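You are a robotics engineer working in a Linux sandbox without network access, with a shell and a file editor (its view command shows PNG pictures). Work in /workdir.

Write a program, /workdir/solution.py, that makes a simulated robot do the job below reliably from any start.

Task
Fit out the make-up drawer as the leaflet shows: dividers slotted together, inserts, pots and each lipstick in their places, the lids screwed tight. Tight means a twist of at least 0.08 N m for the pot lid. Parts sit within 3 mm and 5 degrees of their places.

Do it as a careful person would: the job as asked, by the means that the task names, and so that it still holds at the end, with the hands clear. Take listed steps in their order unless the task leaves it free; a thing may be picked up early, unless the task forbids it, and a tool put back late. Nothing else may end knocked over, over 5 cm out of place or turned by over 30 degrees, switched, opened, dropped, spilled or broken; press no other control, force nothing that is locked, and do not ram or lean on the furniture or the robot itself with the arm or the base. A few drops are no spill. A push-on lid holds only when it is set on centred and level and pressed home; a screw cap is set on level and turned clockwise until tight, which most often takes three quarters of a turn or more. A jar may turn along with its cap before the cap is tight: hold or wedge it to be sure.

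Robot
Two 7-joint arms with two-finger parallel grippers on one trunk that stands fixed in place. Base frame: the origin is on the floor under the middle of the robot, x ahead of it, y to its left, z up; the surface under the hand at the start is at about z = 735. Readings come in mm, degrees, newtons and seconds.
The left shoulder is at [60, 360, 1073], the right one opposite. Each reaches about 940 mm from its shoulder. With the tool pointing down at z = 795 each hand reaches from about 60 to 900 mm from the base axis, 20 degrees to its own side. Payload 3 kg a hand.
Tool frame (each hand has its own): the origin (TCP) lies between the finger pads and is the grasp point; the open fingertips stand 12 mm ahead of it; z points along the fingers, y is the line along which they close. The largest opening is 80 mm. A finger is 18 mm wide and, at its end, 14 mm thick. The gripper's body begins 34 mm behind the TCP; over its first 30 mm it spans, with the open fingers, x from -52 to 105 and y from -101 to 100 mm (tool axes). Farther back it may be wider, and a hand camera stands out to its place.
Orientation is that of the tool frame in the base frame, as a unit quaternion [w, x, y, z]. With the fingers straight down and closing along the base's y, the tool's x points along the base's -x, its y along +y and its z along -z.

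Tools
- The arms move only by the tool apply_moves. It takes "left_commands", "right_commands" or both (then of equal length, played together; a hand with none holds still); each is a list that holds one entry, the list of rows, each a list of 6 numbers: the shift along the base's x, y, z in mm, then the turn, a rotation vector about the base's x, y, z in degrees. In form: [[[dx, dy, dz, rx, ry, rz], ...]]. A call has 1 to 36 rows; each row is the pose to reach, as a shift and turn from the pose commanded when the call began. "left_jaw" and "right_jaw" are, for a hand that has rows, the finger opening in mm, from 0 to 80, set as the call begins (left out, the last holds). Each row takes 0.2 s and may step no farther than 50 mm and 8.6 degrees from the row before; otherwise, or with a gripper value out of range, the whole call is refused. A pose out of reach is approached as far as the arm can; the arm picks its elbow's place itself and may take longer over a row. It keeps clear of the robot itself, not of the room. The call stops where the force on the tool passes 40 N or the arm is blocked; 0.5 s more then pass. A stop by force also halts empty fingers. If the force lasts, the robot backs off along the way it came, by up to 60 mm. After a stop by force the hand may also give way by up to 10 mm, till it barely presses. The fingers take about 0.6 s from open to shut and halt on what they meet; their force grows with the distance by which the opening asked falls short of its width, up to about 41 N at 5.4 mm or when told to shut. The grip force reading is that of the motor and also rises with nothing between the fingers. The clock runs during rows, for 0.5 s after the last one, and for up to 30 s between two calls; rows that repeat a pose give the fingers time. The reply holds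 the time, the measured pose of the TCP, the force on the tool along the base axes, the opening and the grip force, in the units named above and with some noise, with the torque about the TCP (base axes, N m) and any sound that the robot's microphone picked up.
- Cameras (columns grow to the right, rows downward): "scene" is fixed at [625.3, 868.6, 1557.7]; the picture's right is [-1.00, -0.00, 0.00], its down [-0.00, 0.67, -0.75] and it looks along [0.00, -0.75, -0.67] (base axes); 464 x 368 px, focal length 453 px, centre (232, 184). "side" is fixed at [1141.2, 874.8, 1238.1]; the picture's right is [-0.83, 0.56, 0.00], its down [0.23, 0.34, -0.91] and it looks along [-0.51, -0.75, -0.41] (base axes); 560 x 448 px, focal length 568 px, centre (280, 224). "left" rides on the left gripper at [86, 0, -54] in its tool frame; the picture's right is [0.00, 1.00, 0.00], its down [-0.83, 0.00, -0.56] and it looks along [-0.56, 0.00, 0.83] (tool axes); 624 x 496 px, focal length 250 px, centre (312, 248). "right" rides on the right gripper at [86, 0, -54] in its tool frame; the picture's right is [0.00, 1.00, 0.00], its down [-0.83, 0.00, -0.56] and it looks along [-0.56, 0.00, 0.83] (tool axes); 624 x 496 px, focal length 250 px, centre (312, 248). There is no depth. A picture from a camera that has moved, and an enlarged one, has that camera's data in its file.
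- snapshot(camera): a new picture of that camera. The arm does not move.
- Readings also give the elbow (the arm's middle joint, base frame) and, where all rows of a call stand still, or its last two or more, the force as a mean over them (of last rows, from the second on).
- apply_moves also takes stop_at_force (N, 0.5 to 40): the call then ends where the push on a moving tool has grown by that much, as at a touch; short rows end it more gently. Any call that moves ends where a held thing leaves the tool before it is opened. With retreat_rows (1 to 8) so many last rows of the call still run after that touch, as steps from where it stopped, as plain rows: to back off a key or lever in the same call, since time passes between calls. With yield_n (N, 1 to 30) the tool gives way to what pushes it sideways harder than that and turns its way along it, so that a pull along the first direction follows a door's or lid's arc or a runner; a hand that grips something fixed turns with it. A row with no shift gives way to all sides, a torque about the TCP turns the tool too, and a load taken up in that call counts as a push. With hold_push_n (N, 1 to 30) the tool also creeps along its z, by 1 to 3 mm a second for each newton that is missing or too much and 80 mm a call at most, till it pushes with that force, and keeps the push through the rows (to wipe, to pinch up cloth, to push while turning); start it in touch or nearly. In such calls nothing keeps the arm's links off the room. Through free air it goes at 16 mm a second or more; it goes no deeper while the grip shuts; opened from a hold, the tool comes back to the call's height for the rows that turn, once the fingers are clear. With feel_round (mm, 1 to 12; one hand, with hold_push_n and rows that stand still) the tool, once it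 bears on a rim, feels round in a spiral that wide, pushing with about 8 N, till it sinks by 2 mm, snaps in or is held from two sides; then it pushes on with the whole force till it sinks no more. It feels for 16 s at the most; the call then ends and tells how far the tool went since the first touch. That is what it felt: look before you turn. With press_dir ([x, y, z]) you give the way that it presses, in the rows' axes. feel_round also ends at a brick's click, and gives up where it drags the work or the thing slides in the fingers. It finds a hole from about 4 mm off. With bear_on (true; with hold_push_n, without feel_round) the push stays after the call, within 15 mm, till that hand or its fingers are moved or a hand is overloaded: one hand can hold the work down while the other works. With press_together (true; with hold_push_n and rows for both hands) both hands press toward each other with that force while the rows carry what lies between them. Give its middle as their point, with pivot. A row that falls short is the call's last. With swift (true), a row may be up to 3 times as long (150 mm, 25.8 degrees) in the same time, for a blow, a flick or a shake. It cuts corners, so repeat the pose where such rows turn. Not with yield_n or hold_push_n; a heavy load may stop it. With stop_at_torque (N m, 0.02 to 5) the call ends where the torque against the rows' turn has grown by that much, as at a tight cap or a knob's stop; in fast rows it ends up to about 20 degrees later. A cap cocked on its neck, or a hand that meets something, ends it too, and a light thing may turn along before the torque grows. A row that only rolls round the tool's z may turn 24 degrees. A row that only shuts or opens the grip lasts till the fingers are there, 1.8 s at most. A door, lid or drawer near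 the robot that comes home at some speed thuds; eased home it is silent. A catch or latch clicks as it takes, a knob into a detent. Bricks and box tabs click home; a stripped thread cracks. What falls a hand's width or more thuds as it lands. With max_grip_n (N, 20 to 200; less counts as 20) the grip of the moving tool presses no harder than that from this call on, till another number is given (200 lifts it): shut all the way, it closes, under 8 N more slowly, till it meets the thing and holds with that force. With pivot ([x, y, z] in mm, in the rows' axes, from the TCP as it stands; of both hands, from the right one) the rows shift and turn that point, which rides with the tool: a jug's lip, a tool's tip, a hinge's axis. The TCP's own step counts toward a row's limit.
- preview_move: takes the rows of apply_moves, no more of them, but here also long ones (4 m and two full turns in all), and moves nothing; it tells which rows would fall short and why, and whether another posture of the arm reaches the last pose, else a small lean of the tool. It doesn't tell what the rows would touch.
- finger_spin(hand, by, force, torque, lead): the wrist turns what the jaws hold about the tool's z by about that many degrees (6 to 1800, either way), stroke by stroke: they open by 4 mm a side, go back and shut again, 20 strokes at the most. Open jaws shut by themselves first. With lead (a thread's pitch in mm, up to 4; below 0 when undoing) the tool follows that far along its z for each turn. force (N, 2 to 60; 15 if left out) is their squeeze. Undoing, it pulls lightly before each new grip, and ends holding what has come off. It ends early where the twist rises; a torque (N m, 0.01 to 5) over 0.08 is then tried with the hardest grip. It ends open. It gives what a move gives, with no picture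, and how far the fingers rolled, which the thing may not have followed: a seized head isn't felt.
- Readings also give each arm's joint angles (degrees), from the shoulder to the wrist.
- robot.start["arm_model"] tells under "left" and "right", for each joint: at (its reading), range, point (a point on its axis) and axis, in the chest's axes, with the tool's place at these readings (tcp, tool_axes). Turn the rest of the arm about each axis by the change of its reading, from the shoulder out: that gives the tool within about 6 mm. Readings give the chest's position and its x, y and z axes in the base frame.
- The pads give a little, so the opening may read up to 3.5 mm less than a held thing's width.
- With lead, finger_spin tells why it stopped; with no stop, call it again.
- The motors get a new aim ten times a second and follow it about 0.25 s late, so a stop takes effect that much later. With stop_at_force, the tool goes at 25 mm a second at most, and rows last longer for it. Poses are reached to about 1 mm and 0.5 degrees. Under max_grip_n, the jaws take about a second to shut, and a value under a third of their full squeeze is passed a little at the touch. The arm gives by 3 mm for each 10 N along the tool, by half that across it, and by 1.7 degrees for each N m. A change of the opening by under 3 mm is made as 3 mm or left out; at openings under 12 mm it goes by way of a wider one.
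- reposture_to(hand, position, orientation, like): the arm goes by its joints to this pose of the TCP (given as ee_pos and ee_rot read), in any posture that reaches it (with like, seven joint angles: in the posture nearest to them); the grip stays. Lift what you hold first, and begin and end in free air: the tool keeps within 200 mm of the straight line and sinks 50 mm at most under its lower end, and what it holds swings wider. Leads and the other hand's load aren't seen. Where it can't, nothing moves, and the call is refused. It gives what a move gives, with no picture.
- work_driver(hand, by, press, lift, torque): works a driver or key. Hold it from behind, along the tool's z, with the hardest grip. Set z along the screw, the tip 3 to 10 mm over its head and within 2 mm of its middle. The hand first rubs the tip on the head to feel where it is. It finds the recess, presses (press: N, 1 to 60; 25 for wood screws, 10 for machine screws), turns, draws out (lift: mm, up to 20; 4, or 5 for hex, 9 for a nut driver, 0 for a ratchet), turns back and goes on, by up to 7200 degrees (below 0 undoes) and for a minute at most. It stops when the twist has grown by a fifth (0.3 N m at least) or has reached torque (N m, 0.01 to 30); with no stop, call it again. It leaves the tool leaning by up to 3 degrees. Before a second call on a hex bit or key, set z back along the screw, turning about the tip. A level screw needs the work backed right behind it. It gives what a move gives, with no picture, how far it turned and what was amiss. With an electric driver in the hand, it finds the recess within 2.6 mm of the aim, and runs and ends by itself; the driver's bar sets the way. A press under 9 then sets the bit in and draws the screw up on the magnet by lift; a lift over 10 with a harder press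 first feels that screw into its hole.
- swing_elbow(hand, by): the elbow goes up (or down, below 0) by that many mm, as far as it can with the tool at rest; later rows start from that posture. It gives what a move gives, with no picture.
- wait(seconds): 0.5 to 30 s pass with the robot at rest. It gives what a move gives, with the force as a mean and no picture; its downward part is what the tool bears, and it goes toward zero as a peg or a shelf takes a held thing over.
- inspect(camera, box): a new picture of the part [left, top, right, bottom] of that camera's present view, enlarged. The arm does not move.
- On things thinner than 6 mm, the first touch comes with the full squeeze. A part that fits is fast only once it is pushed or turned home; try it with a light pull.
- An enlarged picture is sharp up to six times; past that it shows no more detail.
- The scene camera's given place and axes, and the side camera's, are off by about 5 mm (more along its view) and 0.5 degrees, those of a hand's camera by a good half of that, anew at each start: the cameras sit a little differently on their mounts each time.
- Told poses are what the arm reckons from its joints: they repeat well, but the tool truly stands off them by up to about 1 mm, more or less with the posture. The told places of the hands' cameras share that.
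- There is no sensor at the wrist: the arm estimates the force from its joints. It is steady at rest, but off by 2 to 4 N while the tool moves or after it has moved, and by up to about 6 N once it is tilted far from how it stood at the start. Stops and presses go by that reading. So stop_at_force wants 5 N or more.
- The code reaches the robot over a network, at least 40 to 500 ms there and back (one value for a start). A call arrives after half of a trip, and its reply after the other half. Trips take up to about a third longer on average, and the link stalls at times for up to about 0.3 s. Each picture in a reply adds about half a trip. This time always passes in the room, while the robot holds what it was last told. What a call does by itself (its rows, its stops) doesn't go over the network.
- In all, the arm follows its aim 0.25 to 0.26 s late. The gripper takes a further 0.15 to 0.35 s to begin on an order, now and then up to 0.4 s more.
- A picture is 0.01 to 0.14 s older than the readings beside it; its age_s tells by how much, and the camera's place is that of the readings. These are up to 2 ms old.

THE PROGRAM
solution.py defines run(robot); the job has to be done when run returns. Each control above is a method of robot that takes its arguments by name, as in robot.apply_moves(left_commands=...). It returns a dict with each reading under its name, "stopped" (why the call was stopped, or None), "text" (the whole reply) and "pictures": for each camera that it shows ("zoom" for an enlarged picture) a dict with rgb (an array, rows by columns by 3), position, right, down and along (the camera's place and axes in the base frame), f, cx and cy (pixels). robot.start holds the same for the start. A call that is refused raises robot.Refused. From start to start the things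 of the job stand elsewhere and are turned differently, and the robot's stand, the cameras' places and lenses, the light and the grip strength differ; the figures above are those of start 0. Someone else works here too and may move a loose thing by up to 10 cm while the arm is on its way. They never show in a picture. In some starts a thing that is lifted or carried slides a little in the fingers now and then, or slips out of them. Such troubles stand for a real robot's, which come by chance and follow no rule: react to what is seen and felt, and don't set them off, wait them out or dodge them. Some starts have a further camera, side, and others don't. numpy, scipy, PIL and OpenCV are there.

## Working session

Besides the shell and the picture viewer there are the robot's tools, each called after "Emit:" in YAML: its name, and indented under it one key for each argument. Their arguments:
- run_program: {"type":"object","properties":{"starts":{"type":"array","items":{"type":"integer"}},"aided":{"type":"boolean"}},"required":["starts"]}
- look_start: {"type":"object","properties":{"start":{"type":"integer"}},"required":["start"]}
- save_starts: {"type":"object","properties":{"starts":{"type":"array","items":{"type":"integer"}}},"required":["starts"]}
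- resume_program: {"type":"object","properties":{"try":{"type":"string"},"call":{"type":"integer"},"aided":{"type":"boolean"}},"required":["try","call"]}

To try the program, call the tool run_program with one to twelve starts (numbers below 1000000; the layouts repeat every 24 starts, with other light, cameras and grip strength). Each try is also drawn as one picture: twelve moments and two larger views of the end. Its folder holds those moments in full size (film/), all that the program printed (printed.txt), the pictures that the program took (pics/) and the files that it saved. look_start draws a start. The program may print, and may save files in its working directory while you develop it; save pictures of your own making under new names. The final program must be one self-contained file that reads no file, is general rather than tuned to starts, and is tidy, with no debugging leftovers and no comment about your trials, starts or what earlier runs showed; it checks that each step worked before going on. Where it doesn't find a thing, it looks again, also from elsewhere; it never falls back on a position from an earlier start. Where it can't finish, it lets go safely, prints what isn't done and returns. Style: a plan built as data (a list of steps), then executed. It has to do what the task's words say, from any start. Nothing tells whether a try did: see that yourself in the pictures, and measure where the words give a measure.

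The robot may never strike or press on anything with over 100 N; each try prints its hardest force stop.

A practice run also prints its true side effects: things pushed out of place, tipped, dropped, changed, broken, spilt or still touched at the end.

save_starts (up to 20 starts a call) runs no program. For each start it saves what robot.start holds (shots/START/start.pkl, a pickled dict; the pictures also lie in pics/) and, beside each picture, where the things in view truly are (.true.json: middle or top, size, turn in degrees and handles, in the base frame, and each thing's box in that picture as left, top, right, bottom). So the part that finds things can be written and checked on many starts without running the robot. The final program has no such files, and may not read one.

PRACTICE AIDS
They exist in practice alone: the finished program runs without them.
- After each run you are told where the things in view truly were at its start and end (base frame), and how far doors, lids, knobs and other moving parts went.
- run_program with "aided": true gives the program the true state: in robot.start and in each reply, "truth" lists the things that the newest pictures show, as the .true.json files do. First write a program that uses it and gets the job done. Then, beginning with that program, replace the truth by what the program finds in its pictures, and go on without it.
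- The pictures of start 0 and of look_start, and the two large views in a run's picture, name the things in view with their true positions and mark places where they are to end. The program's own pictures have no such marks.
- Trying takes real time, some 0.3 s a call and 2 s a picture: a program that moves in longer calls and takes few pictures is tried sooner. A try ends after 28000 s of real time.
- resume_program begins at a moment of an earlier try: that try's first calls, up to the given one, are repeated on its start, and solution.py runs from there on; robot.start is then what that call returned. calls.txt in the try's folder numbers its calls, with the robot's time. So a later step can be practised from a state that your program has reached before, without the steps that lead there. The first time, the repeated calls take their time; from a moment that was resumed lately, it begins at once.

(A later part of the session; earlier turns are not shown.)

```bash
cd /workdir; cat src/c_vision.py src/d_detect.py src/d_locate.py
```

```text
# ---------------------------------------------------------------- pictures and edge fitting

class View:
    """A picture with its camera. blockers: (shape, pose) pairs that stood in the way when it was taken."""

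    def __init__(self, picture, mount=None, white=255.0):
        self.rgb, self.white = picture['rgb'], white
        u, _, vt = np.linalg.svd(np.array([picture['right'], picture['down'], picture['along']], float).T)
        self.told = np.eye(4)
        self.told[:3, :3], self.told[:3, 3] = u @ vt, picture['position']
        self.pose = self.told if mount is None else self.told @ mount
        self.focal = picture['f']
        self.centre = np.array([picture['cx'], picture['cy']]) - 0.5
        self.blockers = []

    @cached_property
    def tone(self):
        """The picture with its dark parts lifted, so that edges in shade count too."""
        return 16 * np.sqrt(self.rgb.astype(np.float32) + 8)

    @cached_property
    def grain(self):
        """The edge strength that noise alone gives."""
        smooth = self.tone[:-8:2] + self.tone[1:-7:2] + self.tone[3:-5:2] + self.tone[5:-3:2] + self.tone[6:-2:2]
        return np.median(norm(smooth[::4, 2:] - smooth[::4, :-2], axis=2)) / 10

    @lru_cache(48)
    def likeness(self, colour):
        """How much each pixel looks like a colour, from 0 to 1."""
        (hue, width), saturations, values = COLOURS[colour]
        h, s, v = cv2.split(cv2.cvtColor((self.rgb / self.white).astype(np.float32), cv2.COLOR_RGB2HSV))
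        like = np.maximum(np.clip(2.5 - 2 * abs(wrap(h - hue)) / width, 0, 1), np.clip(2 - s / 0.035, 0, 1))
        for channel, (low, high) in ((s, saturations), (v, values)):
            like *= np.clip(np.minimum(channel - low, high - channel) / 0.1 + 0.5, 0, 1)
        return like

    @property
    def eye(self):
        return self.pose[:3, 3]

    def local(self, points):
        return (points - self.eye) @ self.pose[:3, :3]

    def project(self, points, nearest=1e-3):
        q = self.local(points)
        return self.centre + self.focal * q[..., :2] / np.maximum(q[..., 2:], nearest)

    def meets(self, uv, z):
        """Where the rays through some pixels meet a level plane."""
        rays = np.c_[(uv - self.centre) / self.focal, np.ones(len(uv))] @ self.pose[:3, :3].T
        return self.eye + rays * (z - self.eye[2]) / np.minimum(rays[:, 2:], -1e-3)

    def shows(self, points, others=(), border=4):
        """Which points lie in the picture with nothing known in front of them."""
        uv = self.project(points)
        seen = ((uv > border) & (uv < np.array(self.rgb.shape[1::-1]) - 1 - border)).all(-1) & (self.local(points)[:, 2] > 14)
        for shape, pose in self.blockers + list(others):
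            box = self.project(apply(pose, shape.corners))
            near = seen & ((uv > box.min(0) - 8) & (uv < box.max(0) + 8)).all(-1)
            if near.any():
                seen[near] = ~shape.hides(pose, points[near], self.eye, 0.8)
        return seen


def pixels(image, uv):
    uv = uv.astype(np.float32)
    return cv2.remap(image, uv[..., 0], uv[..., 1], cv2.INTER_LINEAR, borderMode=cv2.BORDER_REPLICATE)


class Probe:
    """The edge strength of one view along lines that cross a shape's visible edges."""

    def __init__(self, view, shape, pose, reach, others):
        points, tangents = shape.seen_from(pose, view.eye), shape.tangents @ pose[:3, :3].T
        self.view = view
        self.used = view.shows(points, others) & ~shape.hides(pose, points, view.eye, -0.3)
        points, tangents = points[self.used], tangents[self.used]
        self.count = len(points)
        if not self.count:
            return
        self.uv = view.project(points)
        along = view.project(points + 0.2 * tangents) - self.uv
        along /= norm(along, axis=1, keepdims=True) + 1e-9
        self.normal = along[:, ::-1] * [-1, 1]
        self.scale = view.focal / view.local(points)[:, 2]
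        self.step = np.maximum(1.0, self.scale * reach / 40)
        self.half = int(np.ceil(max(2, (reach * self.scale / self.step).max())))
        across = np.arange(-self.half - 2, self.half + 3)[None, :, None] * (self.normal * self.step[:, None])[:, None]
        line = np.mean([pixels(view.tone, (self.uv + k * along)[:, None] + across) for k in (-3, -1.5, 0, 1.5, 3)], 0)
        self.strength = norm(line[:, 2:] - line[:, :-2], axis=2) / 2

    def slopes(self, points, pivot):
        """Pixels across each edge per mm and degree that the body moves in the pivot frame."""
        q = self.view.local(points)
        pull = np.c_[self.normal, -(self.normal * q[:, :2]).sum(1) / q[:, 2]] * (self.view.focal / q[:, 2:])
        pull = pull @ self.view.pose[:3, :3].T @ pivot[:3, :3]
        return np.c_[pull, np.radians(np.cross(apply(inv(pivot), points), pull))]

    def peaks(self, reach):
        """The best edge on each line: its offset in pixels and whether it stands out."""
        g = self.strength
        offsets = np.arange(-self.half, self.half + 1) * self.step[:, None]
        limit = np.maximum(reach * self.scale, 2)[:, None]
        merit = g[:, 1:-1] * (g[:, 1:-1] >= g[:, 2:]) * (g[:, 1:-1] > g[:, :-2])
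        merit = merit * np.exp(-(offsets / limit) ** 2) * (abs(offsets) <= limit)
        rows, k = np.arange(len(g)), merit.argmax(1)
        a, b, c = g[rows, k], g[rows, k + 1], g[rows, k + 2]
        shift = np.clip(0.5 * (a - c) / np.minimum(a - 2 * b + c, -1e-6), -1, 1)
        return offsets[rows, k] + shift * self.step, (merit[rows, k] > 0) & (b > max(1.5, 2.4 * self.view.grain))


Fit = namedtuple('Fit', 'pose score count')


def vote(shape, pose, views, spans, pivot, others):
    """The pose within the spans, six half-ranges in the pivot frame, whose edges gather most contrast."""
    radius = norm(apply(inv(pivot) @ pose, shape.points), axis=1).mean()
    travel = np.asarray(spans, float) * np.r_[1, 1, 1, [np.radians(radius)] * 3]
    grain = max(0.5, travel.max() / 10)
    axes = [np.linspace(-s, s, 2 * int(np.ceil(t / grain)) + 1) for s, t in zip(spans, travel)]
    moves = np.stack(np.meshgrid(*axes, indexing='ij'), -1).reshape(-1, 6).astype(np.float32)
    total = np.zeros(len(moves))
    for view in views:
        probe = Probe(view, shape, pose, norm(travel) + 1, others)
        if probe.count:
            keep = np.arange(0, probe.count, probe.count // 400 + 1)
            slopes = (probe.slopes(apply(pose, shape.points[probe.used]), pivot) / probe.step[:, None])[keep]
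            g = probe.strength[keep]
            g = ndimage.gaussian_filter1d(g / (g + 8), 0.4 * grain * np.median(probe.scale / probe.step), axis=1)
            index = np.clip(np.rint(moves @ slopes.T.astype(np.float32)).astype(np.int32) + probe.half + 1, 0, g.shape[1] - 1)
            total += g[np.arange(len(keep)), index].sum(1) * probe.count / len(keep)
    total *= 1 - 0.004 * ((moves / np.maximum(spans, 1e-6)) ** 2).sum(1)
    return pivot @ twist(moves[total.argmax()]) @ inv(pivot) @ pose if total.any() else pose


def fit(shape, pose, views, sigma, spans=None, pivot=None, others=(), mount_sigma=None, reaches=(2.0, 1.2, 0.8, 0.8)):
    """Fit a shape's edges to pictures.

    sigma tells how free the pose is along and about the axes of the pivot frame (the pose itself unless given).
    With mount_sigma the views' common camera mount is fitted too. The score is the share of visible edge points
    that have an edge under them."""
    offset = np.eye(4) if pivot is None else inv(pose) @ pivot
    if spans is not None:
        pose = vote(shape, pose, views, spans, pose @ offset, others)
    prior = 1 / np.maximum(np.r_[sigma, np.zeros(6) if mount_sigma is None else mount_sigma], 1e-4) ** 2
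    moved, score, count = np.zeros(12), 0.0, 0
    for reach in reaches:
        slopes, misses, floors, count = [], [], [], 0
        for view in views:
            probe = Probe(view, shape, pose, reach, others)
            if probe.count:
                points = apply(pose, shape.points[probe.used])
                miss, found = probe.peaks(reach)
                both = np.c_[probe.slopes(points, pose @ offset), -probe.slopes(points, view.pose)]
                slopes.append((both / probe.scale[:, None])[found])
                misses.append((miss / probe.scale)[found])
                floors.append(0.5 / probe.scale[found])
                count += probe.count
        if sum(map(len, misses)) < 8:
            return Fit(pose, 0.0, count)
        slopes, misses, floors = np.vstack(slopes), np.concatenate(misses), np.concatenate(floors)
        step = np.zeros(12)
        for _ in range(5):
            noise = np.hypot(0.25, floors)
            weight = 1 / (1 + ((misses - slopes @ step) / np.hypot(0.25 * reach, floors)) ** 2) / noise ** 2 / 4
            step = np.linalg.solve((slopes.T * weight) @ slopes + np.diag(prior), slopes.T @ (weight * misses) - prior * moved)
        moved += step
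        pose = pose @ offset @ twist(step[:6]) @ inv(offset)
        if mount_sigma is not None:
            for view in views:
                view.pose = view.pose @ twist(step[6:])
        score = (abs(misses - slopes @ step) < np.hypot(0.45, floors)).sum() / count
    return Fit(pose, score, count)


def contrast(shape, pose, views, others):
    """How strong the edges are that lie right under a shape's own, from 0 to 1. Faint reflections count for little."""
    strengths = [[0.0]]
    for probe in (Probe(view, shape, pose, 1.0, others) for view in views):
        if probe.count:
            offsets = np.arange(-probe.half - 1, probe.half + 2) * (probe.step / np.hypot(0.5 * probe.scale, 1))[:, None]
            strengths.append((probe.strength * np.exp(-offsets ** 2)).max(1))
    strengths = np.concatenate(strengths)
    return np.mean(strengths / (strengths + 16))


def calibrate(views, drawer):
    """Fit the drawer together with the mount of the camera that took the views. Gives the fit and the mount."""
    singles = [(v, fit(DRAWER.shape, drawer, [v], [5, 5, 5, 0, 0, 1], [20, 20, 0, 0, 0, 2], reaches=(4, 3, 2)))
               for v in views]
    points = DRAWER.shape.points[::40]
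    sightings = [(v, v.local(apply(f.pose, points))) for v, f in singles if f.score > 0.5 and f.count > 200]

    def misses(p):
        errors = [p[:6] / MOUNT_SIGMA / 3, p[6:] / 100]
        for view, seen in sightings:
            q = apply(inv(view.told @ twist(p[:6])) @ drawer @ frame(p[6], p[7], 0, p[8]), points)
            errors.append(np.cross(q, seen / norm(seen, axis=1, keepdims=True)).ravel() / len(points) ** 0.5)
        return np.concatenate(errors)

    p = least_squares(misses, np.zeros(9), loss='soft_l1', f_scale=0.3).x
    for view in views:
        view.pose = view.told @ twist(p[:6])
    found = fit(DRAWER.shape, drawer @ frame(p[6], p[7], 0, p[8]), views, [3, 3, 0, 0, 0, 1],
                mount_sigma=MOUNT_SIGMA / 2, reaches=(2.5, 1.5, 1.0, 0.8, 0.8))
    return found, inv(views[0].told) @ views[0].pose
# ---------------------------------------------------------------- finding things

def ground(centre, half, step, z):
    """A level square grid of points around a centre."""
    ticks = np.arange(-int(half / step), int(half / step) + 1) * step
    x, y = np.meshgrid(centre[0] + ticks, centre[1] + ticks)
    return np.dstack([x, y, np.full(x.shape, z)])


def summits(score, count, spacing):
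    """Indices of the highest peaks of a map that lie at least so many cells apart."""
    score, found = score.copy(), []
    rows, columns = np.indices(score.shape)
    for _ in range(count):
        i = np.unravel_index(score.argmax(), score.shape)
        found.append(i)
        score[np.hypot(rows - i[0], columns - i[1]) < spacing] = -np.inf
    return found


def spot_drawer(view):
    """The best fit of the drawer in one picture, tried wherever a pale rim encloses a dark patch of the right size."""
    pale = cv2.morphologyEx(cv2.GaussianBlur(view.rgb.min(2), (0, 0), 0.7), cv2.MORPH_CLOSE, np.ones((3, 3)))
    guesses = []
    for level in range(40, 220, 12):
        dark = cv2.morphologyEx((pale < level).astype(np.uint8), cv2.MORPH_OPEN, np.ones((5, 5)))
        for contour in cv2.findContours(dark, cv2.RETR_LIST, cv2.CHAIN_APPROX_NONE)[0]:
            if len(contour) > 80:
                patch = view.meets(contour[:, 0], TABLE + RIM)[:, :2].astype(np.float32)
                (x, y), (a, b), angle = cv2.minAreaRect(patch)
                guess = frame(x, y, TABLE, angle + 90 * (b > a))
                if 170 < max(a, b) < 280 and 110 < min(a, b) < 215 and cv2.contourArea(patch) > 0.75 * a * b:
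                    guesses.append((a * b, guess))
    fits, tried = [Fit(np.eye(4), 0.0, 0)], []
    for _, guess in sorted(guesses, key=lambda g: -g[0]):
        if all(apart(guess, other) > 15 for other in tried):
            tried.append(guess)
            fits += [fit(DRAWER.shape, guess @ frame(yaw=turn), [view], [10, 10, 5, 0, 0, 5], spans=[36, 36, 0, 0, 0, 6],
                         reaches=(5, 3, 2, 2)) for turn in (0, 180)]
    return max(fits, key=lambda f: f.score * (f.count > 300))


def white_of(views, drawer):
    """The colour that the drawer's white rim has in a camera's pictures."""
    rim = apply(drawer, [(x, y, RIM) for x in (-132, 132) for y in range(-90, 91, 10)])
    samples = [pixels(v.rgb, v.project(rim)[None])[0][v.shows(rim)] for v in views]
    return np.median(np.vstack(samples + [[210, 210, 210]]), 0)


def colour_map(views, colour, grid, others):
    """How much each point of a level grid has a colour, as a mean over the views that show it."""
    total, weights, coarse = 0, 0.2, grid[2::5, 2::5]
    corners = np.array([(0, 0), (-1, 0), (-1, -1), (0, -1)]) % len(grid)
    for view in views:
        seen = view.shows(coarse.reshape(-1, 3), others).reshape(coarse.shape[:2])
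        if seen.any():
            weight = seen * np.minimum(1, 400 / norm(coarse - view.eye, axis=2)) ** 2
            weight = cv2.resize(weight.astype(np.float32), grid.shape[:2])
            warp = cv2.getPerspectiveTransform(view.project(grid[tuple(corners.T)], -np.inf).astype(np.float32),
                                               corners[:, ::-1].astype(np.float32))
            total += weight * cv2.warpPerspective(view.likeness(colour), warp, grid.shape[:2])
            weights += weight
    return total / weights + np.zeros(grid.shape[:2], np.float32)


def scan(kind, views, centre, half, step, yaws, count, taken, others):
    """The poses around a centre where a kind's marks match best, with their scores, keeping off the taken outlines."""
    margin = step * int(max(abs(m[2]).max() for m in kind.marks) * 1.42 / step + 1)
    grid = ground(centre, half + margin, step, TABLE)
    layers = {(colour, z): colour_map(views, colour, grid + [0, 0, z], others) for colour, z in {m[:2] for m in kind.marks}}
    scores, pad = np.zeros((len(yaws), len(grid), len(grid)), np.float32), int(margin / step)
    for score, yaw in zip(scores, yaws):
        for colour, z, points, weight in kind.marks:
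            kernel = np.zeros((2 * pad + 1, 2 * pad + 1), np.float32)
            columns, rows = np.rint(points @ frame(yaw=yaw)[:2, :2].T / step).astype(int).T + pad
            np.add.at(kernel, (rows, columns), weight / len(points))
            score += cv2.filter2D(layers[colour, z], -1, kernel)
    best = scores.max(0)
    for outline in taken:
        cv2.fillConvexPoly(best, np.rint((outline - grid[0, 0, :2]) / step).astype(np.int32), -1)
    best[norm(grid[..., :2] - centre[:2], axis=2) > half] = -1
    return [(frame(*grid[i][:2], TABLE, yaws[scores[:, i[0], i[1]].argmax()]), best[i])
            for i in summits(best, count, 0.7 * margin / step)]


def runs_crosswise(pose, views):
    """Whether the rolls on top of the pad run along the y of this pose."""
    top = apply(pose, ground((0, 0), 20, 2.0, 35))
    patches = [pixels(view.tone, view.project(top)).mean(2) for view in views]
    return sum(p.mean(0).std() - p.mean(1).std() for p in patches) > 0


def settle(kind, pose, views, others=()):
    """The best edge fit of an upright thing whose place is roughly known and whose turn is not."""
    corners = apply(pose, kind.shape.corners)
    views = sorted((v for v in views if v.shows(corners, others).mean() > 0.2), key=lambda v: norm(v.eye - corners.mean(0)))[:5]
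    fits = [fit(kind.shape, pose @ frame(yaw=yaw), views, [3, 3, 0, 0, 0, 5], [6, 6, 0, 0, 0, 10], others=others)
            for yaw in range(0, kind.period or 1, 18)]
    found = max(fits, key=lambda f: f.score)
    if kind is PAD and runs_crosswise(found.pose, views):
        return fit(kind.shape, found.pose @ frame(yaw=90), views, [3, 3, 0, 0, 0, 5], others=others)
    return found


# ---------------------------------------------------------------- finding a thing however it lies

class Trace:
    """What a view tells of a body that is not among the known ones: the odds that each pixel shows each of its coats."""

    def __init__(self, view, coats, bodies):
        size = np.array(view.rgb.shape[1::-1]) // 4
        table = view.meets(lattice(range(size[1]), range(size[0]))[:, ::-1] * 4 + 1.5, TABLE)
        solids = [solid.moved(pose) for shape, pose in view.blockers + bodies for solid in shape.solids]
        fronts = np.array([np.zeros(len(table))] + [solid.front(table, view.eye) for solid in solids])
        labels = fronts.argmax(0).reshape(size[::-1])
        self.view, self.size, self.points = view, size, table + fronts.max(0)[:, None] * (view.eye - table)
        self.depth, self.odds = view.local(self.points)[:, 2], []
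        window = min(int(15 * view.focal / np.median(self.depth)), 49) * 2 + 1
        for colour, share, _, _ in coats:
            like = cv2.resize(view.likeness(colour), tuple(size), interpolation=cv2.INTER_AREA)
            on_table = cv2.medianBlur((255 * like * (labels == 0)).astype(np.uint8), window) / 255
            on_bodies = np.array(ndimage.mean(like, labels, np.unique(labels)))[np.searchsorted(np.unique(labels), labels)]
            usual = np.where(labels, on_bodies, on_table).clip(0.07, share)
            self.odds.append((like * np.log(share / usual) + (1 - like) * np.log((1 - share) / (1 - usual))).ravel())

    def rate(self, points, weights, coated):
        """The weighted odds for each of many sets of points. coated tells which of the points have each coat."""
        q = (points - self.view.eye.astype(np.float32)) @ self.view.pose[:3, :3].astype(np.float32)
        u, v = ((q[..., k] * self.view.focal / np.maximum(q[..., 2], 1) + self.view.centre[k] + 0.5) / 4 for k in (0, 1))
        inside = (u > 0) & (u < self.size[0]) & (v > 0) & (v < self.size[1])
        index = inside * (v.astype(int) * self.size[0] + u.astype(int))
        weights = weights * (inside & (q[..., 2] < self.depth[index] + 3))
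        return sum((odds[index] * weights) @ which for odds, which in zip(self.odds, coated))


class Relief:
    """The heights of the table and the known bodies around a centre."""

    def __init__(self, centre, half, bodies):
        self.origin, self.heights = centre[:2] - half, np.full((int(2 * half),) * 2, TABLE, np.float32)
        solids = [apply(pose, solid.corners) for shape, pose in bodies for solid in shape.solids]
        for corners in sorted(solids, key=lambda corners: corners[:, 2].max()):
            cv2.fillConvexPoly(self.heights, np.rint(hull(corners) - self.origin).astype(np.int32), corners[:, 2].max())

    def gap(self, points):
        """How far each set of points can sink before it lies on something."""
        columns, rows = (np.clip(points[..., k] - self.origin[k], 0, len(self.heights) - 1).astype(int) for k in (0, 1))
        return (points[..., 2] - self.heights[rows, columns]).min(-1)


def lean_of(pose):
    """The rotation vector that lays the side of a thing that is most nearly on top level."""
    up = max(np.vstack([pose[:3, :3].T, -pose[:3, :3].T]), key=lambda axis: axis[2])
    return Rotation.align_vectors([[0, 0, 1]], [up])[0].as_rotvec(degrees=True)


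def merit_of(found):
    return (found.score - 0.35) * found.count ** 0.5


def refit(shape, pose, views, others, span=4):
    """Fit a thing anew near a pose, letting it slide and turn over the ground only."""
    turn = np.degrees(2 * span / shape.size.max())
    return fit(shape.plain, pose, views, [3, 3, 0, 0, 0, 5], [span, span, 0, 0, 0, turn], frame(*apply(pose, shape.middle)), others)


def polish(kind, pose, views, others):
    """Fit a thing freely near a pose, trying it rolled a little, and a divider also with its notches on the other edge."""
    shape, middle = kind.shape.plain, frame(*kind.shape.middle)
    if kind in DIVIDERS:
        spans, turns = [8, 3, 3, 0, 0, 0], [(roll, 0, 0) for roll in (0, 180, -24, -12, 12, 24)]
    else:
        spans, turns = [3, 3, 3, 0, 0, 0], [(0, 0, 0), *10 * np.eye(3), *-10 * np.eye(3)]
    best = Fit(pose, 0, 0)
    for _ in range(4):
        starts = [best.pose @ middle @ twist([0, 0, 0, *turn]) for turn in turns]
        found = max((fit(shape, start @ inv(middle), views, [3, 3, 3, 6, 6, 6], spans, start, others) for start in starts), key=merit_of)
        if best.count and merit_of(found) < merit_of(best) + 0.3:
            break
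        best = found
    return best


class Hunt:
    """The search around a centre for a thing that may lie any way up, on the table or on other things."""

    def __init__(self, kind, views, bodies, centre, half):
        self.kind, self.shape, self.views, self.bodies = kind, kind.shape, views, bodies
        skin, self.areas = kind.shape.skin
        self.skin, self.coated = skin - kind.shape.middle, [(coat.low <= skin[:, 2]) & (skin[:, 2] < coat.high) for coat in kind.coats]
        self.traces = [Trace(view, kind.coats, bodies) for view in views]
        self.relief = Relief(centre, half + kind.shape.size.max(), bodies)
        seeds = np.vstack([trace.points[trace.odds[0] > 0.5] for trace in self.traces])
        self.seeds = seeds[norm(seeds[:, :2] - centre[:2], axis=1) < half + kind.shape.size.max() / 2]

    def spread(self, turns, middles):
        return (self.skin @ turns.transpose(0, 2, 1) + middles[:, None]).astype(np.float32)

    def rate(self, turns, middles):
        """How well the thing covers patches of its colours, and rests on something, in each of many poses."""
        points, total = self.spread(turns, middles), 0
        for trace in self.traces:
            sight = np.einsum('nij,ni->nj', turns, middles - trace.view.eye)
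            total += trace.rate(points, abs(sight) @ self.areas.T, self.coated) / norm(sight, axis=1)
        return total / self.areas.sum(0).max() / len(self.traces) - 0.01 * np.minimum(abs(self.relief.gap(points)), 10)

    def rating(self, pose):
        return self.rate(pose[None, :3, :3], apply(pose, [self.shape.middle]))[0]

    def guesses(self, count=3000):
        """For each side that the thing may lie on, the pose that rates best, the best of them first."""
        random, found = np.random.default_rng(len(self.seeds)), []
        levers = np.sqrt((self.skin ** 2).sum(1).mean() - (self.skin ** 2).mean(0))
        for face in FACES if len(self.seeds) else []:
            lean = Rotation.from_rotvec(random.normal(0, 0.35, (count, 3)) * [1, 1, 0] * (random.random((count, 1)) < 0.5))
            turns = (lean * Rotation.from_rotvec(random.random((count, 1)) * [0, 0, 2 * np.pi])).as_matrix() @ face[:3, :3]
            middles = random.choice(self.seeds, count) - np.einsum('nij,nj->ni', turns, random.choice(self.skin, count))
            middles[:, 2] -= self.relief.gap(self.spread(turns, middles))
            for step in np.geomspace(5, 0.5, 18):
                best = np.argsort(-self.rate(turns, middles))[:40].repeat(12)
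                moves = random.normal(0, step, (len(best), 6)) * (random.random((len(best), 6)) < 0.6)
                moves[::12] = 0
                middles = middles[best] + np.einsum('nij,nj->ni', turns[best], moves[:, :3])
                turns = turns[best] @ Rotation.from_rotvec(0.7 * moves[:, 3:] / levers).as_matrix()
            found.append(np.eye(4))
            found[-1][:3, :3], found[-1][:3, 3] = turns[0], middles[0] - turns[0] @ self.shape.middle
        return sorted(found, key=self.rating, reverse=True)

    def level_out(self, pose):
        """A pose turned about the body's middle till it lies level, and set on what is under it."""
        pivot = frame(*apply(pose, self.shape.middle))
        turned = twist([0, 0, 0, *lean_of(pose)]) @ inv(pivot) @ pose
        core = apply(pivot @ np.diag([0.8, 0.8, 1, 1]) @ turned, self.shape.skin[0])
        return raised(pivot @ turned, -self.relief.gap(core))

    def locate(self, hunches):
        """The best edge fit near the guesses or as in one of the hunches."""
        shape, middle, guesses = self.shape, frame(*self.shape.middle), self.guesses()
        least = max([0.05] + [0.6 * self.rating(pose) for pose in guesses])
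        yaws = range(0, self.kind.period or 1, 90 if np.ptp(shape.size[:2]) < 3 else 180)
        starts = [pose @ middle @ flip @ frame(yaw=yaw) @ inv(middle) for pose in guesses for flip in FACES[:2] for yaw in yaws]
        starts = [pose for pose in starts if self.rating(pose) > least]
        free = [fit(shape.plain, start, self.views, [3, 3, 3, 6, 6, 6], None, start @ middle, self.bodies, reaches=(4, 3, 2, 1.2, 0.8))
                for start in starts]
        free += [polish(self.kind, found.pose, self.views, self.bodies) for found in sorted(free, key=merit_of)[-3:]]
        level = [self.level_out(pose) for pose in starts + [f.pose for f in free] if norm(lean_of(pose)) < 20]
        fits = [(0.04, refit(shape, pose, self.views, self.bodies)) for pose in level + hunches]
        fits += [(-0.1 * (norm(lean_of(f.pose)) < 6), f) for f in free] + [(0, Fit(np.eye(4), 0, 0))]
        return max(fits, key=lambda pair: merit_of(pair[1]) + pair[0] * pair[1].count ** 0.5)[1]
```

```bash
cd /workdir; cat src/e_arm.py src/f_scene.py
```

```text
# ---------------------------------------------------------------- one arm

class Trouble(Exception):
    """Something went wrong that a fresh attempt may mend."""


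class FellShort(Trouble):
    """An arm did not get to a pose from the posture that it was in."""


class Arm:
    """An arm with its gripper and camera. pose, width and force are its newest readings."""

    def __init__(self, robot, side):
        self.robot, self.side = robot, side
        self.sign = 1 if side == 'left' else -1
        model = robot.start['arm_model'][side]
        self.shoulder = np.add(robot.start['chest position'], model['point'][1])
        self.roll_range, self.easy_joints = model['range'][6], model['at']
        self.parking = tool_pose(346, 525 * self.sign, 1100, 0)
        self.note(robot.start)
        self.lens = View(robot.snapshot(camera=side)['pictures'][side])
        self.camera = inv(self.pose) @ self.lens.told
        self.mount, self.white = np.eye(4), 210.0

    def note(self, reply):
        w, x, y, z = reply[self.side + '_ee_rot']
        self.pose = np.eye(4)
        self.pose[:3, :3], self.pose[:3, 3] = Rotation.from_quat([x, y, z, w]).as_matrix(), reply[self.side + '_ee_pos']
        self.width = reply[self.side + '_gripper_width']
        self.force = np.array(reply[self.side + '_wrist_force'])
        self.elbow = np.array(reply[self.side + '_elbow'])
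        return reply['stopped']

    @property
    def body(self):
        return [(hand_shape(round(self.width), True), self.pose)]

    def posture(self, tool):
        """The wrist's distance from the shoulder, the arm's azimuth and the last joint's angle for a tool pose."""
        axis = tool[:3, 2]
        flange = tool[:3, 3] - 207 * axis - self.shoulder
        outward = flange - (flange @ axis) * axis
        middle = np.mean(self.roll_range)
        roll = middle + wrap(self.sign * (heading_of(tool) - bearing(flange)) - middle)
        return norm(flange - 88 * outward / norm(outward)), bearing(flange), roll

    def strain(self, tool, margin=0):
        """Zero for an easy pose, rising toward the arm's limits, infinite beyond them."""
        stretch, _, roll = self.posture(tool)
        spare = min(roll - self.roll_range[0], self.roll_range[1] - roll) - margin
        if not 188 < stretch < 708 or spare < 12 or norm(tool[:2, 3]) < 230:
            return np.inf
        return max(0, stretch - 660) / 20 + max(0, 290 - stretch) / 20 + max(0, 45 - spare) / 10

    def strain_below(self, tool):
        """The worst strain on the way down to a pose."""
        return max(self.strain(tool), self.strain(at_height(tool, TABLE + 150)))

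    def line(self, a, b, step=45.0, turn=8.0):
        """Poses from a straight to b, eased at both ends, turning the way that the last joint can."""
        (_, azimuth_a, roll_a), (_, azimuth_b, roll_b) = self.posture(a), self.posture(b)
        swing = azimuth_b - azimuth_a + self.sign * (roll_b - roll_a)
        rest = untwist(inv(frame(yaw=swing) @ a) @ b) * [0, 0, 0, 1, 1, 1]
        shift = b[:3, 3] - a[:3, 3]
        count = int(max(norm(shift) / step, (abs(swing) + norm(rest)) / turn) + 0.5) + 1
        poses = []
        for t in np.r_[(np.arange(count) + 0.5) / count, 1]:
            poses.append(frame(yaw=t * swing) @ a @ twist(t * rest))
            poses[-1][:3, 3] = a[:3, 3] + t * shift
        return poses

    def commands(self, poses):
        rows, last = [], np.zeros(3)
        for pose in poses:
            turn = untwist(pose @ inv(self.pose))[3:]
            last = min(turn, turn * (1 - 360 / max(norm(turn), 1e-6)), key=lambda t: norm(t - last))
            rows.append(np.r_[pose[:3, 3] - self.pose[:3, 3], last].round(3).tolist())
        return {self.side + '_commands': [rows]}

    def reaches(self, waypoints):
        poses = [p for a, b in zip([self.pose] + waypoints, waypoints) for p in self.line(a, b, 2000, 120)]
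        return 'every row is in reach' in self.robot.preview_move(**self.commands(poses[:36]))['text']

    def play(self, poses, jaw=None, **options):
        """Run through the poses, a row each. Tells why it was stopped, if it was."""
        if jaw is not None:
            options[self.side + '_jaw'] = float(jaw)
        stopped = self.note(self.robot.apply_moves(**self.commands(poses), **options))
        if stopped and 'left the tool' in stopped:
            raise Trouble(f'something slipped out of the {self.side} hand')
        return stopped

    def go(self, target, step=45.0, jaw=None):
        """Move through free air."""
        for _ in range(3):
            poses = self.line(self.pose, target, step) + [target]
            for part in np.array_split(poses, len(poses) // 21 + 1):
                if self.play(part, jaw):
                    raise Trouble(f'the {self.side} arm was stopped on its way')
                if norm(self.pose[:3, 3] - part[-1][:3, 3]) > 3 or norm(untwist(self.pose @ inv(part[-1]))[3:]) > 2:
                    log('  short', self.side, untwist(self.pose @ inv(part[-1]))[3:], self.pose[:3, 3] - part[-1][:3, 3])
                    break
            else:
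                return
        raise FellShort(f'the {self.side} arm fell short')

    def raise_elbow(self):
        """Bring the elbow back up if turning the hand has swung it far out."""
        azimuth = self.posture(self.pose)[1]
        if abs(apply(inv(frame(*self.shoulder, azimuth)), self.elbow)[1]) > 150:
            before = self.elbow
            self.note(self.robot.swing_elbow(hand=self.side, by=300))
            log('elbow', self.side, before, self.elbow)

    def unwind(self):
        """Go as near to the parking spot as can be, and take up an easy posture there."""
        spot = self.parking
        for target in (at_height(self.pose, spot[2, 3]), spot):
            with suppress(FellShort):
                self.go(target)
        x, y, z, w = Rotation.from_matrix(spot[:3, :3]).as_quat()
        self.note(self.robot.reposture_to(hand=self.side, position=spot[:3, 3].tolist(), orientation=[w, x, y, z],
                                          like=self.easy_joints))

    def feel(self, target, force=7.0, step=4.0):
        """Move slowly until something is touched. Tells whether it was."""
        poses = self.line(self.pose, target, max(step, norm(target[:3, 3] - self.pose[:3, 3]) / 30), 2.0)
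        return bool(self.play(poses, stop_at_force=force))

    def jaws(self, opening):
        self.play([self.pose] * 5, opening)
        return self.width

    def look(self, points=None):
        """A picture from the hand, enlarged on the points if there are any."""
        size = np.array(self.lens.rgb.shape[1::-1])
        low, high = np.zeros(2), size
        if points is not None:
            uv = self.lens.project(apply(self.lens.told @ inv(self.pose @ self.camera @ self.mount), points))
            low, high = np.clip([uv.min(0), uv.max(0)], 0, size)
            half = size * np.clip(((high - low + 12) / size).max(), 1 / 6, 1) / 2
            middle = np.clip((low + high) / 2, half, size - half)
            low, high = middle - half, middle + half
        if (high - low)[0] < 0.9 * size[0]:
            box = np.rint(np.r_[low, high]).astype(int).tolist()
            picture = self.robot.inspect(camera=self.side, box=box)['pictures']['zoom']
        else:
            picture = self.robot.snapshot(camera=self.side)['pictures'][self.side]
        view = View(picture, self.mount, self.white)
        self.pose = view.told @ inv(self.camera)
        view.blockers.append((hand_shape(round(self.width)), self.pose))
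        return view

    def aimed(self, target, height, heading, pitch):
        """The tool pose at a height from which the camera looks at a point."""
        tool = tool_pose(0, 0, height, heading, pitch)
        camera = tool @ self.camera
        hit = camera[:3, 3] + camera[:3, 2] * (target[2] - camera[2, 3]) / camera[2, 2]
        return frame(*(target[:2] - hit[:2])) @ tool


# ---------------------------------------------------------------- what is where

class Thing:
    """A thing on the table. It rides along with its carrier, which is an arm, another thing or nothing."""

    def __init__(self, kind, pose, carrier=None):
        self.kind, self.shape, self.carrier = kind, kind.shape, carrier
        self.pose, self.failed_grips, self.views = pose, [], []

    @property
    def pose(self):
        return self.local if self.carrier is None else self.carrier.pose @ self.local

    @pose.setter
    def pose(self, pose):
        self.local = pose if self.carrier is None else inv(self.carrier.pose) @ pose

    def hand_to(self, carrier):
        pose, self.carrier = self.pose, carrier
        self.pose = pose

    @property
    def corners(self):
        return apply(self.pose, self.shape.corners)

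    @property
    def outline(self):
        return hull(self.corners)


class Scene:
    """The two arms and all that is known of the things around them."""

    def __init__(self, robot):
        self.robot = robot
        self.arms = [Arm(robot, 'left'), Arm(robot, 'right')]
        self.things, self.missing = [], []
        self.drawer = self.leaflet = self.rack = None

    def add(self, kind, pose, carrier=None):
        self.things.append(Thing(kind, pose, carrier))
        return self.things[-1]

    def bodies(self, *without):
        return [(t.shape, t.pose) for t in self.things if t not in without]

    def loose(self):
        """The parts that stand on the table."""
        return [t for t in self.things if t.carrier is None and t.kind.hold]

    def riders(self, holder):
        return [t for t in self.things if t.carrier is holder]

    def forget(self, thing):
        """Count a thing as missing, so that it is sought anew around where it was."""
        thing.hand_to(None)
        self.things.remove(thing)
        self.missing.append(thing)

    def lose(self, *things):
        for thing in things:
            self.forget(thing)
        raise Trouble('not where it was: ' + ', '.join(t.kind.name for t in things))

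    # ---- moving about

    def clearance(self, points, *without):
        """How near any of the points come to the table or to a thing."""
        least = points[:, 2].min() - TABLE
        for thing in self.things:
            if thing not in without and not isinstance(thing.carrier, Arm):
                corners = thing.corners
                near = points[((points > corners.min(0) - 25) & (points < corners.max(0) + 25)).all(1)]
                if len(near):
                    least = min(least, -thing.shape.depth(thing.pose, near).max())
        return least

    def other(self, arm):
        return self.arms[self.arms[0] is arm]

    def load(self, arm):
        return next((t for t in self.things if t.carrier is arm), None)

    def park(self, arm):
        if norm(arm.pose[:3, 3] - arm.parking[:3, 3]) > 20:
            self.route(arm, arm.parking)

    def travel(self, arm, target, jaw=None):
        """Take an arm to a pose, with the other one out of its way."""
        self.park(self.other(arm))
        self.route(arm, target, jaw)

    def route(self, arm, target, jaw=None):
        try:
            self.cross(arm, target, jaw)
        except FellShort:
            log('UNWIND', arm.side)
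            arm.unwind()
            self.cross(arm, target, jaw)

    def cross(self, arm, target, jaw):
        """Rise, cross over at the lowest height that clears everything, and come down."""
        held = self.load(arm)
        skin = hand_points(80 if held is None else round(arm.width))
        if held:
            skin = np.vstack([skin, apply(held.local, held.shape.corners)])
        lowest = min(apply(arm.pose, skin)[:, 2].min() - arm.pose[2, 3], apply(target, skin)[:, 2].min() - target[2, 3])
        for height in TABLE - lowest + np.array([68, 84, 120, 170, 230, 290]):
            start, end = (at_height(p, max(p[2, 3], height)) for p in (arm.pose, target))
            swept = np.vstack([apply(p, skin) for p in arm.line(start, end, 25, 6)])
            if self.leaflet and self.clearance(swept) > 10:
                break
        if start[2, 3] > arm.pose[2, 3] + 3:
            arm.go(start)
        arm.go(end, jaw=jaw)
        arm.raise_elbow()
        if end[2, 3] > target[2, 3]:
            arm.go(target)

    def viewpoint(self, arm, target, height, turn=0.0):
        """A pose that the arm can take, at about that height and heading, to look at a point; None if there is none."""
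        azimuth = bearing(target - arm.shoulder)
        for share, pitch, lift in itertools.product((1, 0.6, 0), (-12, 0, 12, 24), (0, 60)):
            tool = arm.aimed(target, height + lift, azimuth + share * turn, pitch)
            if arm.strain(tool) < 2 and self.clearance(apply(tool, hand_points(80))) > 25 and arm.reaches([tool]):
                return tool
        return None

    def glance(self, arm, target, height, turn=0.0, points=None):
        """A list with the picture from such a viewpoint, empty if there is none."""
        self.park(self.other(arm))
        tool = self.viewpoint(arm, target, height, turn)
        if tool is None:
            return []
        self.travel(arm, tool, 80)
        return [arm.look(points)]

    def nearest_arm(self, point):
        return min(self.arms, key=lambda arm: norm(arm.shoulder - point))


class Surveyor(Scene):
    """Finds things with the cameras."""

    # ---- the first survey

    def find_drawer(self):
        pictures = self.robot.start['pictures'].values()
        found = max((spot_drawer(View(p)) for p in pictures), key=lambda f: f.score)
        for x, y in itertools.product((650, 400), (0, 400, -400)):
            if found.score < 0.6:
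                aim = np.array([x, y, TABLE])
                found = max([found] + [spot_drawer(v) for v in self.glance(self.nearest_arm(aim), aim, HIGH)],
                            key=lambda f: f.score)
        if found.score < 0.5:
            raise Trouble('the drawer is not to be seen')
        self.drawer = self.add(DRAWER, levelled(found.pose, TABLE))

    def overview(self, arm):
        """Pictures from above of this arm's share of the table around the drawer."""
        aims = apply(self.drawer.pose, np.c_[disc(1, 8) * [280, 230], np.zeros(8)])
        stops = [(aim, 0) for aim in aims if self.nearest_arm(aim) is arm]
        stops += [(self.drawer.pose[:3, 3], turn) for turn in (-60, 60)]
        return [view for aim, turn in stops for view in self.glance(arm, aim, HIGH, turn)]

    def calibrate(self, arm, views):
        """Learn from pictures of the empty drawer how the hand's camera truly sits and what white looks like in it."""
        fits = [calibrate(views, self.drawer.pose @ frame(yaw=turn)) for turn in (0, 180)]
        found, mount = max(fits, key=lambda f: f[0].score)
        if found.score < 0.45:
            raise Trouble(f'the {arm.side} camera does not make out the drawer')
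        self.drawer.pose, arm.mount, arm.white = found.pose, mount, white_of(views, found.pose)
        for view in views:
            view.pose, view.white = view.told @ mount, arm.white

    def survey(self):
        self.things, self.leaflet = [], None
        self.find_drawer()
        arms = sorted(self.arms, key=lambda arm: -norm(arm.shoulder - self.drawer.pose[:3, 3]))
        shots = {arm: self.overview(arm) for arm in arms}
        for arm in arms:
            if shots[arm]:
                self.calibrate(arm, shots[arm])
        self.leaflet = self.find_leaflet(sum(shots.values(), []))
        for arm in arms[::-1]:
            for turn, height in ((-120, 170), (-60, 130), (0, 110), (40, 150), (80, 130)):
                shots[arm] += self.glance(arm, self.drawer.pose[:3, 3], TABLE + height, turn * arm.sign)
            if shots[arm]:
                self.calibrate(arm, shots[arm])
        return sum(shots.values(), [])

    def candidates(self, kind, views, centre, half, count, *without):
        """Places near a centre that look like a kind of thing and are not taken by a known one."""
        step, yaws = {'leaflet': (8, range(0, 360, 5)), 'rack': (5, range(0, 360, 5)),
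                      'lipstick stand': (3, range(0, 90, 10))}.get(kind.name, (3, [0]))
        known = [t for t in self.things if t not in without and not isinstance(t.carrier, Arm)]
        big = [(t.shape, t.pose) for t in known if t in (self.drawer, self.leaflet)]
        return scan(kind, views, centre, half, step, yaws, count, [t.outline for t in known], big)

    def find_leaflet(self, views):
        pose, match = self.candidates(LEAFLET, views, self.drawer.pose[:3, 3], 450, 1)[0]
        if match < 0.3:
            raise Trouble('the leaflet is not to be seen')
        return self.add(LEAFLET, fit(LEAFLET.shape, pose, views, [10, 10, 0, 0, 0, 3], [12, 12, 0, 0, 0, 4],
                                     others=self.bodies(), reaches=(5, 4, 3)).pose)

    def find_rack(self, views):
        pose, match = self.candidates(RACK, views, self.drawer.pose[:3, 3], 520, 1)[0]
        if match < 0.45:
            raise Trouble('the rack of dividers is not to be seen')
        self.rack = self.add(RACK, pose)
        for y in RACK_SLOTS:
            self.add(LONG if y > 0 else SHORT, pose @ frame(0, y, RACK_FLOOR), self.rack)
        self.rack.pose = self.rack_home = self.fit_holder(self.rack, pose, views, [3, 3, 0, 0, 0, 2], [12, 12, 0, 0, 0, 4]).pose

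    def fit_holder(self, holder, pose, views, sigma, spans):
        """Fit the rack or the drawer together with the dividers that stand in it."""
        dividers = [t for t in self.riders(holder) if t.kind in DIVIDERS]
        shape = holder.shape
        for divider in dividers:
            shape = shape.plus(divider.shape, divider.local)
        return fit(shape, pose, views, sigma, spans, others=self.bodies(holder, *dividers))

    def find(self, kind, views, centre, half, count, *without):
        """The poses of up to so many upright things of a kind, the surest first."""
        rated = []
        for pose, match in self.candidates(kind, views, centre, half, count + 2, *without):
            if match > 0.25:
                found = settle(kind, pose, views, self.bodies(*without))
                rated.append((match * found.score, found.pose))
        return [pose for rating, pose in sorted(rated, key=lambda r: -r[0]) if rating > 0.17][:count]

    def take_stock(self):
        """Find the drawer, the leaflet, the rack and all the loose parts."""
        views = self.survey()
        self.find_rack(views)
        for kind, count in STOCK:
            for pose in self.find(kind, views, self.drawer.pose[:3, 3], 540, count):
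                self.add(kind, pose)
        self.table = hull(np.vstack([t.corners for t in self.loose() + [self.drawer, self.rack]]))

    # ---- finding things again

    def search_host(self, host, views, radius):
        """The best fit of the drawer or the rack, tried at many poses around where it was."""
        starts = [levelled(host.pose, TABLE) @ frame(x, y, 0, yaw) for x, y in lattice(*[np.arange(-radius, radius + 1, 30)] * 2)
                  for yaw in (-20, -10, 0, 10, 20) if np.hypot(x, y) < radius + 15]
        return max((self.fit_holder(host, start, views, [3, 3, 0, 0, 0, 2], [16, 16, 0, 0, 0, 5]) for start in starts),
                   key=lambda f: f.score * min(f.count, 400) ** 0.5)

    def sight_host(self, arm, host, views):
        """Measure anew where the drawer, the rack or a thing in the drawer stands."""
        level = levelled(host.pose, TABLE if host.carrier is None else TABLE + FLOOR)
        sigma = [3, 3, 1, 0.2, 0.2, 1] if host is self.drawer else [2, 2, 0.7, 0.2, 0.2, 2]
        found = self.fit_holder(host, level, views, sigma, [4, 4, 0, 0, 0, 0])
        log('host', host.kind.name, untwist(inv(level) @ found.pose), found.score, found.count)
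        if found.score > 0.55 and found.count > 25:
            host.pose = found.pose
            return
        holder = host.carrier or host
        found = self.search_host(holder, [arm.look()], 0)
        if found.score < 0.55:
            back = arm.pose
            arm.go(at_height(back, TABLE + 220))
            found = self.search_host(holder, [arm.look()], 120)
        log('host sought', untwist(inv(holder.pose) @ found.pose), found.score, found.count)
        if found.score < 0.55:
            raise Trouble(f'the {holder.kind.name} is not to be seen')
        holder.pose = found.pose

    def gone(self, things, views):
        """Those of the things that the views show not to be where they were."""
        fits = [refit(t.shape, t.pose, views, self.bodies(t)) for t in things]
        log('  watch', [(t.kind.name, round(float(f.score), 2), f.count) for t, f in zip(things, fits) if f.count > 30])
        return [t for t, found in zip(things, fits) if found.count > 30 and found.score < 0.35]

    def free_slots(self, *without):
        taken = [t.local[1, 3] for t in self.riders(self.rack) if t not in without]
        return [y for y in RACK_SLOTS if all(abs(y - other) > 10 for other in taken)]

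    def seek(self, kind, centre, *hunches):
        """Look for one more thing of a kind around a point, from more sides if need be. Tells whether it was found."""
        arm, centre, views = self.nearest_arm(centre), np.r_[centre[:2], TABLE], []
        area = centre + np.c_[disc(120 + kind.shape.size.max() / 2), np.zeros(16)]
        for stops in (((0, 290), (-50, 220), (50, 220)), ((-110, 250), (110, 250))):
            views += [view for turn, height in stops for view in self.glance(arm, centre, TABLE + height, turn, area)]
            if not views:
                continue
            for thing in self.gone(self.loose(), views):
                self.forget(thing)
            found = self.fit_holder(self.rack, self.rack.pose, views, [2, 2, 0, 0, 0, 2], [6, 6, 0, 0, 0, 3])
            if found.score > 0.55 and found.count > 300:
                self.rack.pose = found.pose
            slots = [self.rack.pose @ frame(x, y, RACK_FLOOR) for y in self.free_slots() for x in range(-24, 25, 8)]
            found = Hunt(kind, views, self.bodies(), centre, 130).locate(list(hunches) + slots * (kind in DIVIDERS))
            log('sought', kind.name, found.score, found.count, 'tilt', round(tilt_of(found.pose)), 'lean', round(norm(lean_of(found.pose))), apply(found.pose, kind.shape.middle) - centre, 'in drawer', apply(inv(self.drawer.pose) @ found.pose, kind.shape.middle), 'in rack', apply(inv(self.rack.pose) @ found.pose, kind.shape.middle))
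            if found.score > 0.55 and found.count > 60:
                self.admit(kind, found.pose).views = views
                return True
        return False

    def admit(self, kind, pose):
        """Note a thing that was found; a divider that stands in a slot rides with the rack."""
        thing = self.add(kind, pose if kind.period else pose @ frame(yaw=bearing(pose[2])))
        x, y, z = (inv(self.rack.pose) @ pose)[:3, 3]
        slot = min(RACK_SLOTS, key=lambda slot: abs(slot - y))
        if kind in DIVIDERS and tilt_of(pose) < 6 and abs(x) < 60 and abs(y - slot) < 2 and abs(z - RACK_FLOOR) < 3:
            thing.carrier, thing.local = self.rack, frame(x, slot, RACK_FLOOR)
        return thing

    def seek_missing(self):
        for _ in range(8):
            if self.missing:
                thing = self.missing.pop(0)
                stood = [thing.pose] * int(thing.corners[:, 2].min() < TABLE + RIM)
                self.seek(thing.kind, apply(thing.pose, thing.shape.middle), *stood)

    def seek_everywhere(self, kind):
        views = [view for arm in self.arms for view in self.overview(arm)]
        tried = []
        for pose in Hunt(kind, views, self.bodies(), self.drawer.pose[:3, 3], 540).guesses():
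            if gap(kind.shape.footprint(pose), self.table) < 150 and all(apart(pose, other) > 80 for other in tried):
                tried.append(pose)
                if self.seek(kind, apply(pose, kind.shape.middle)):
                    return True
        return False
```

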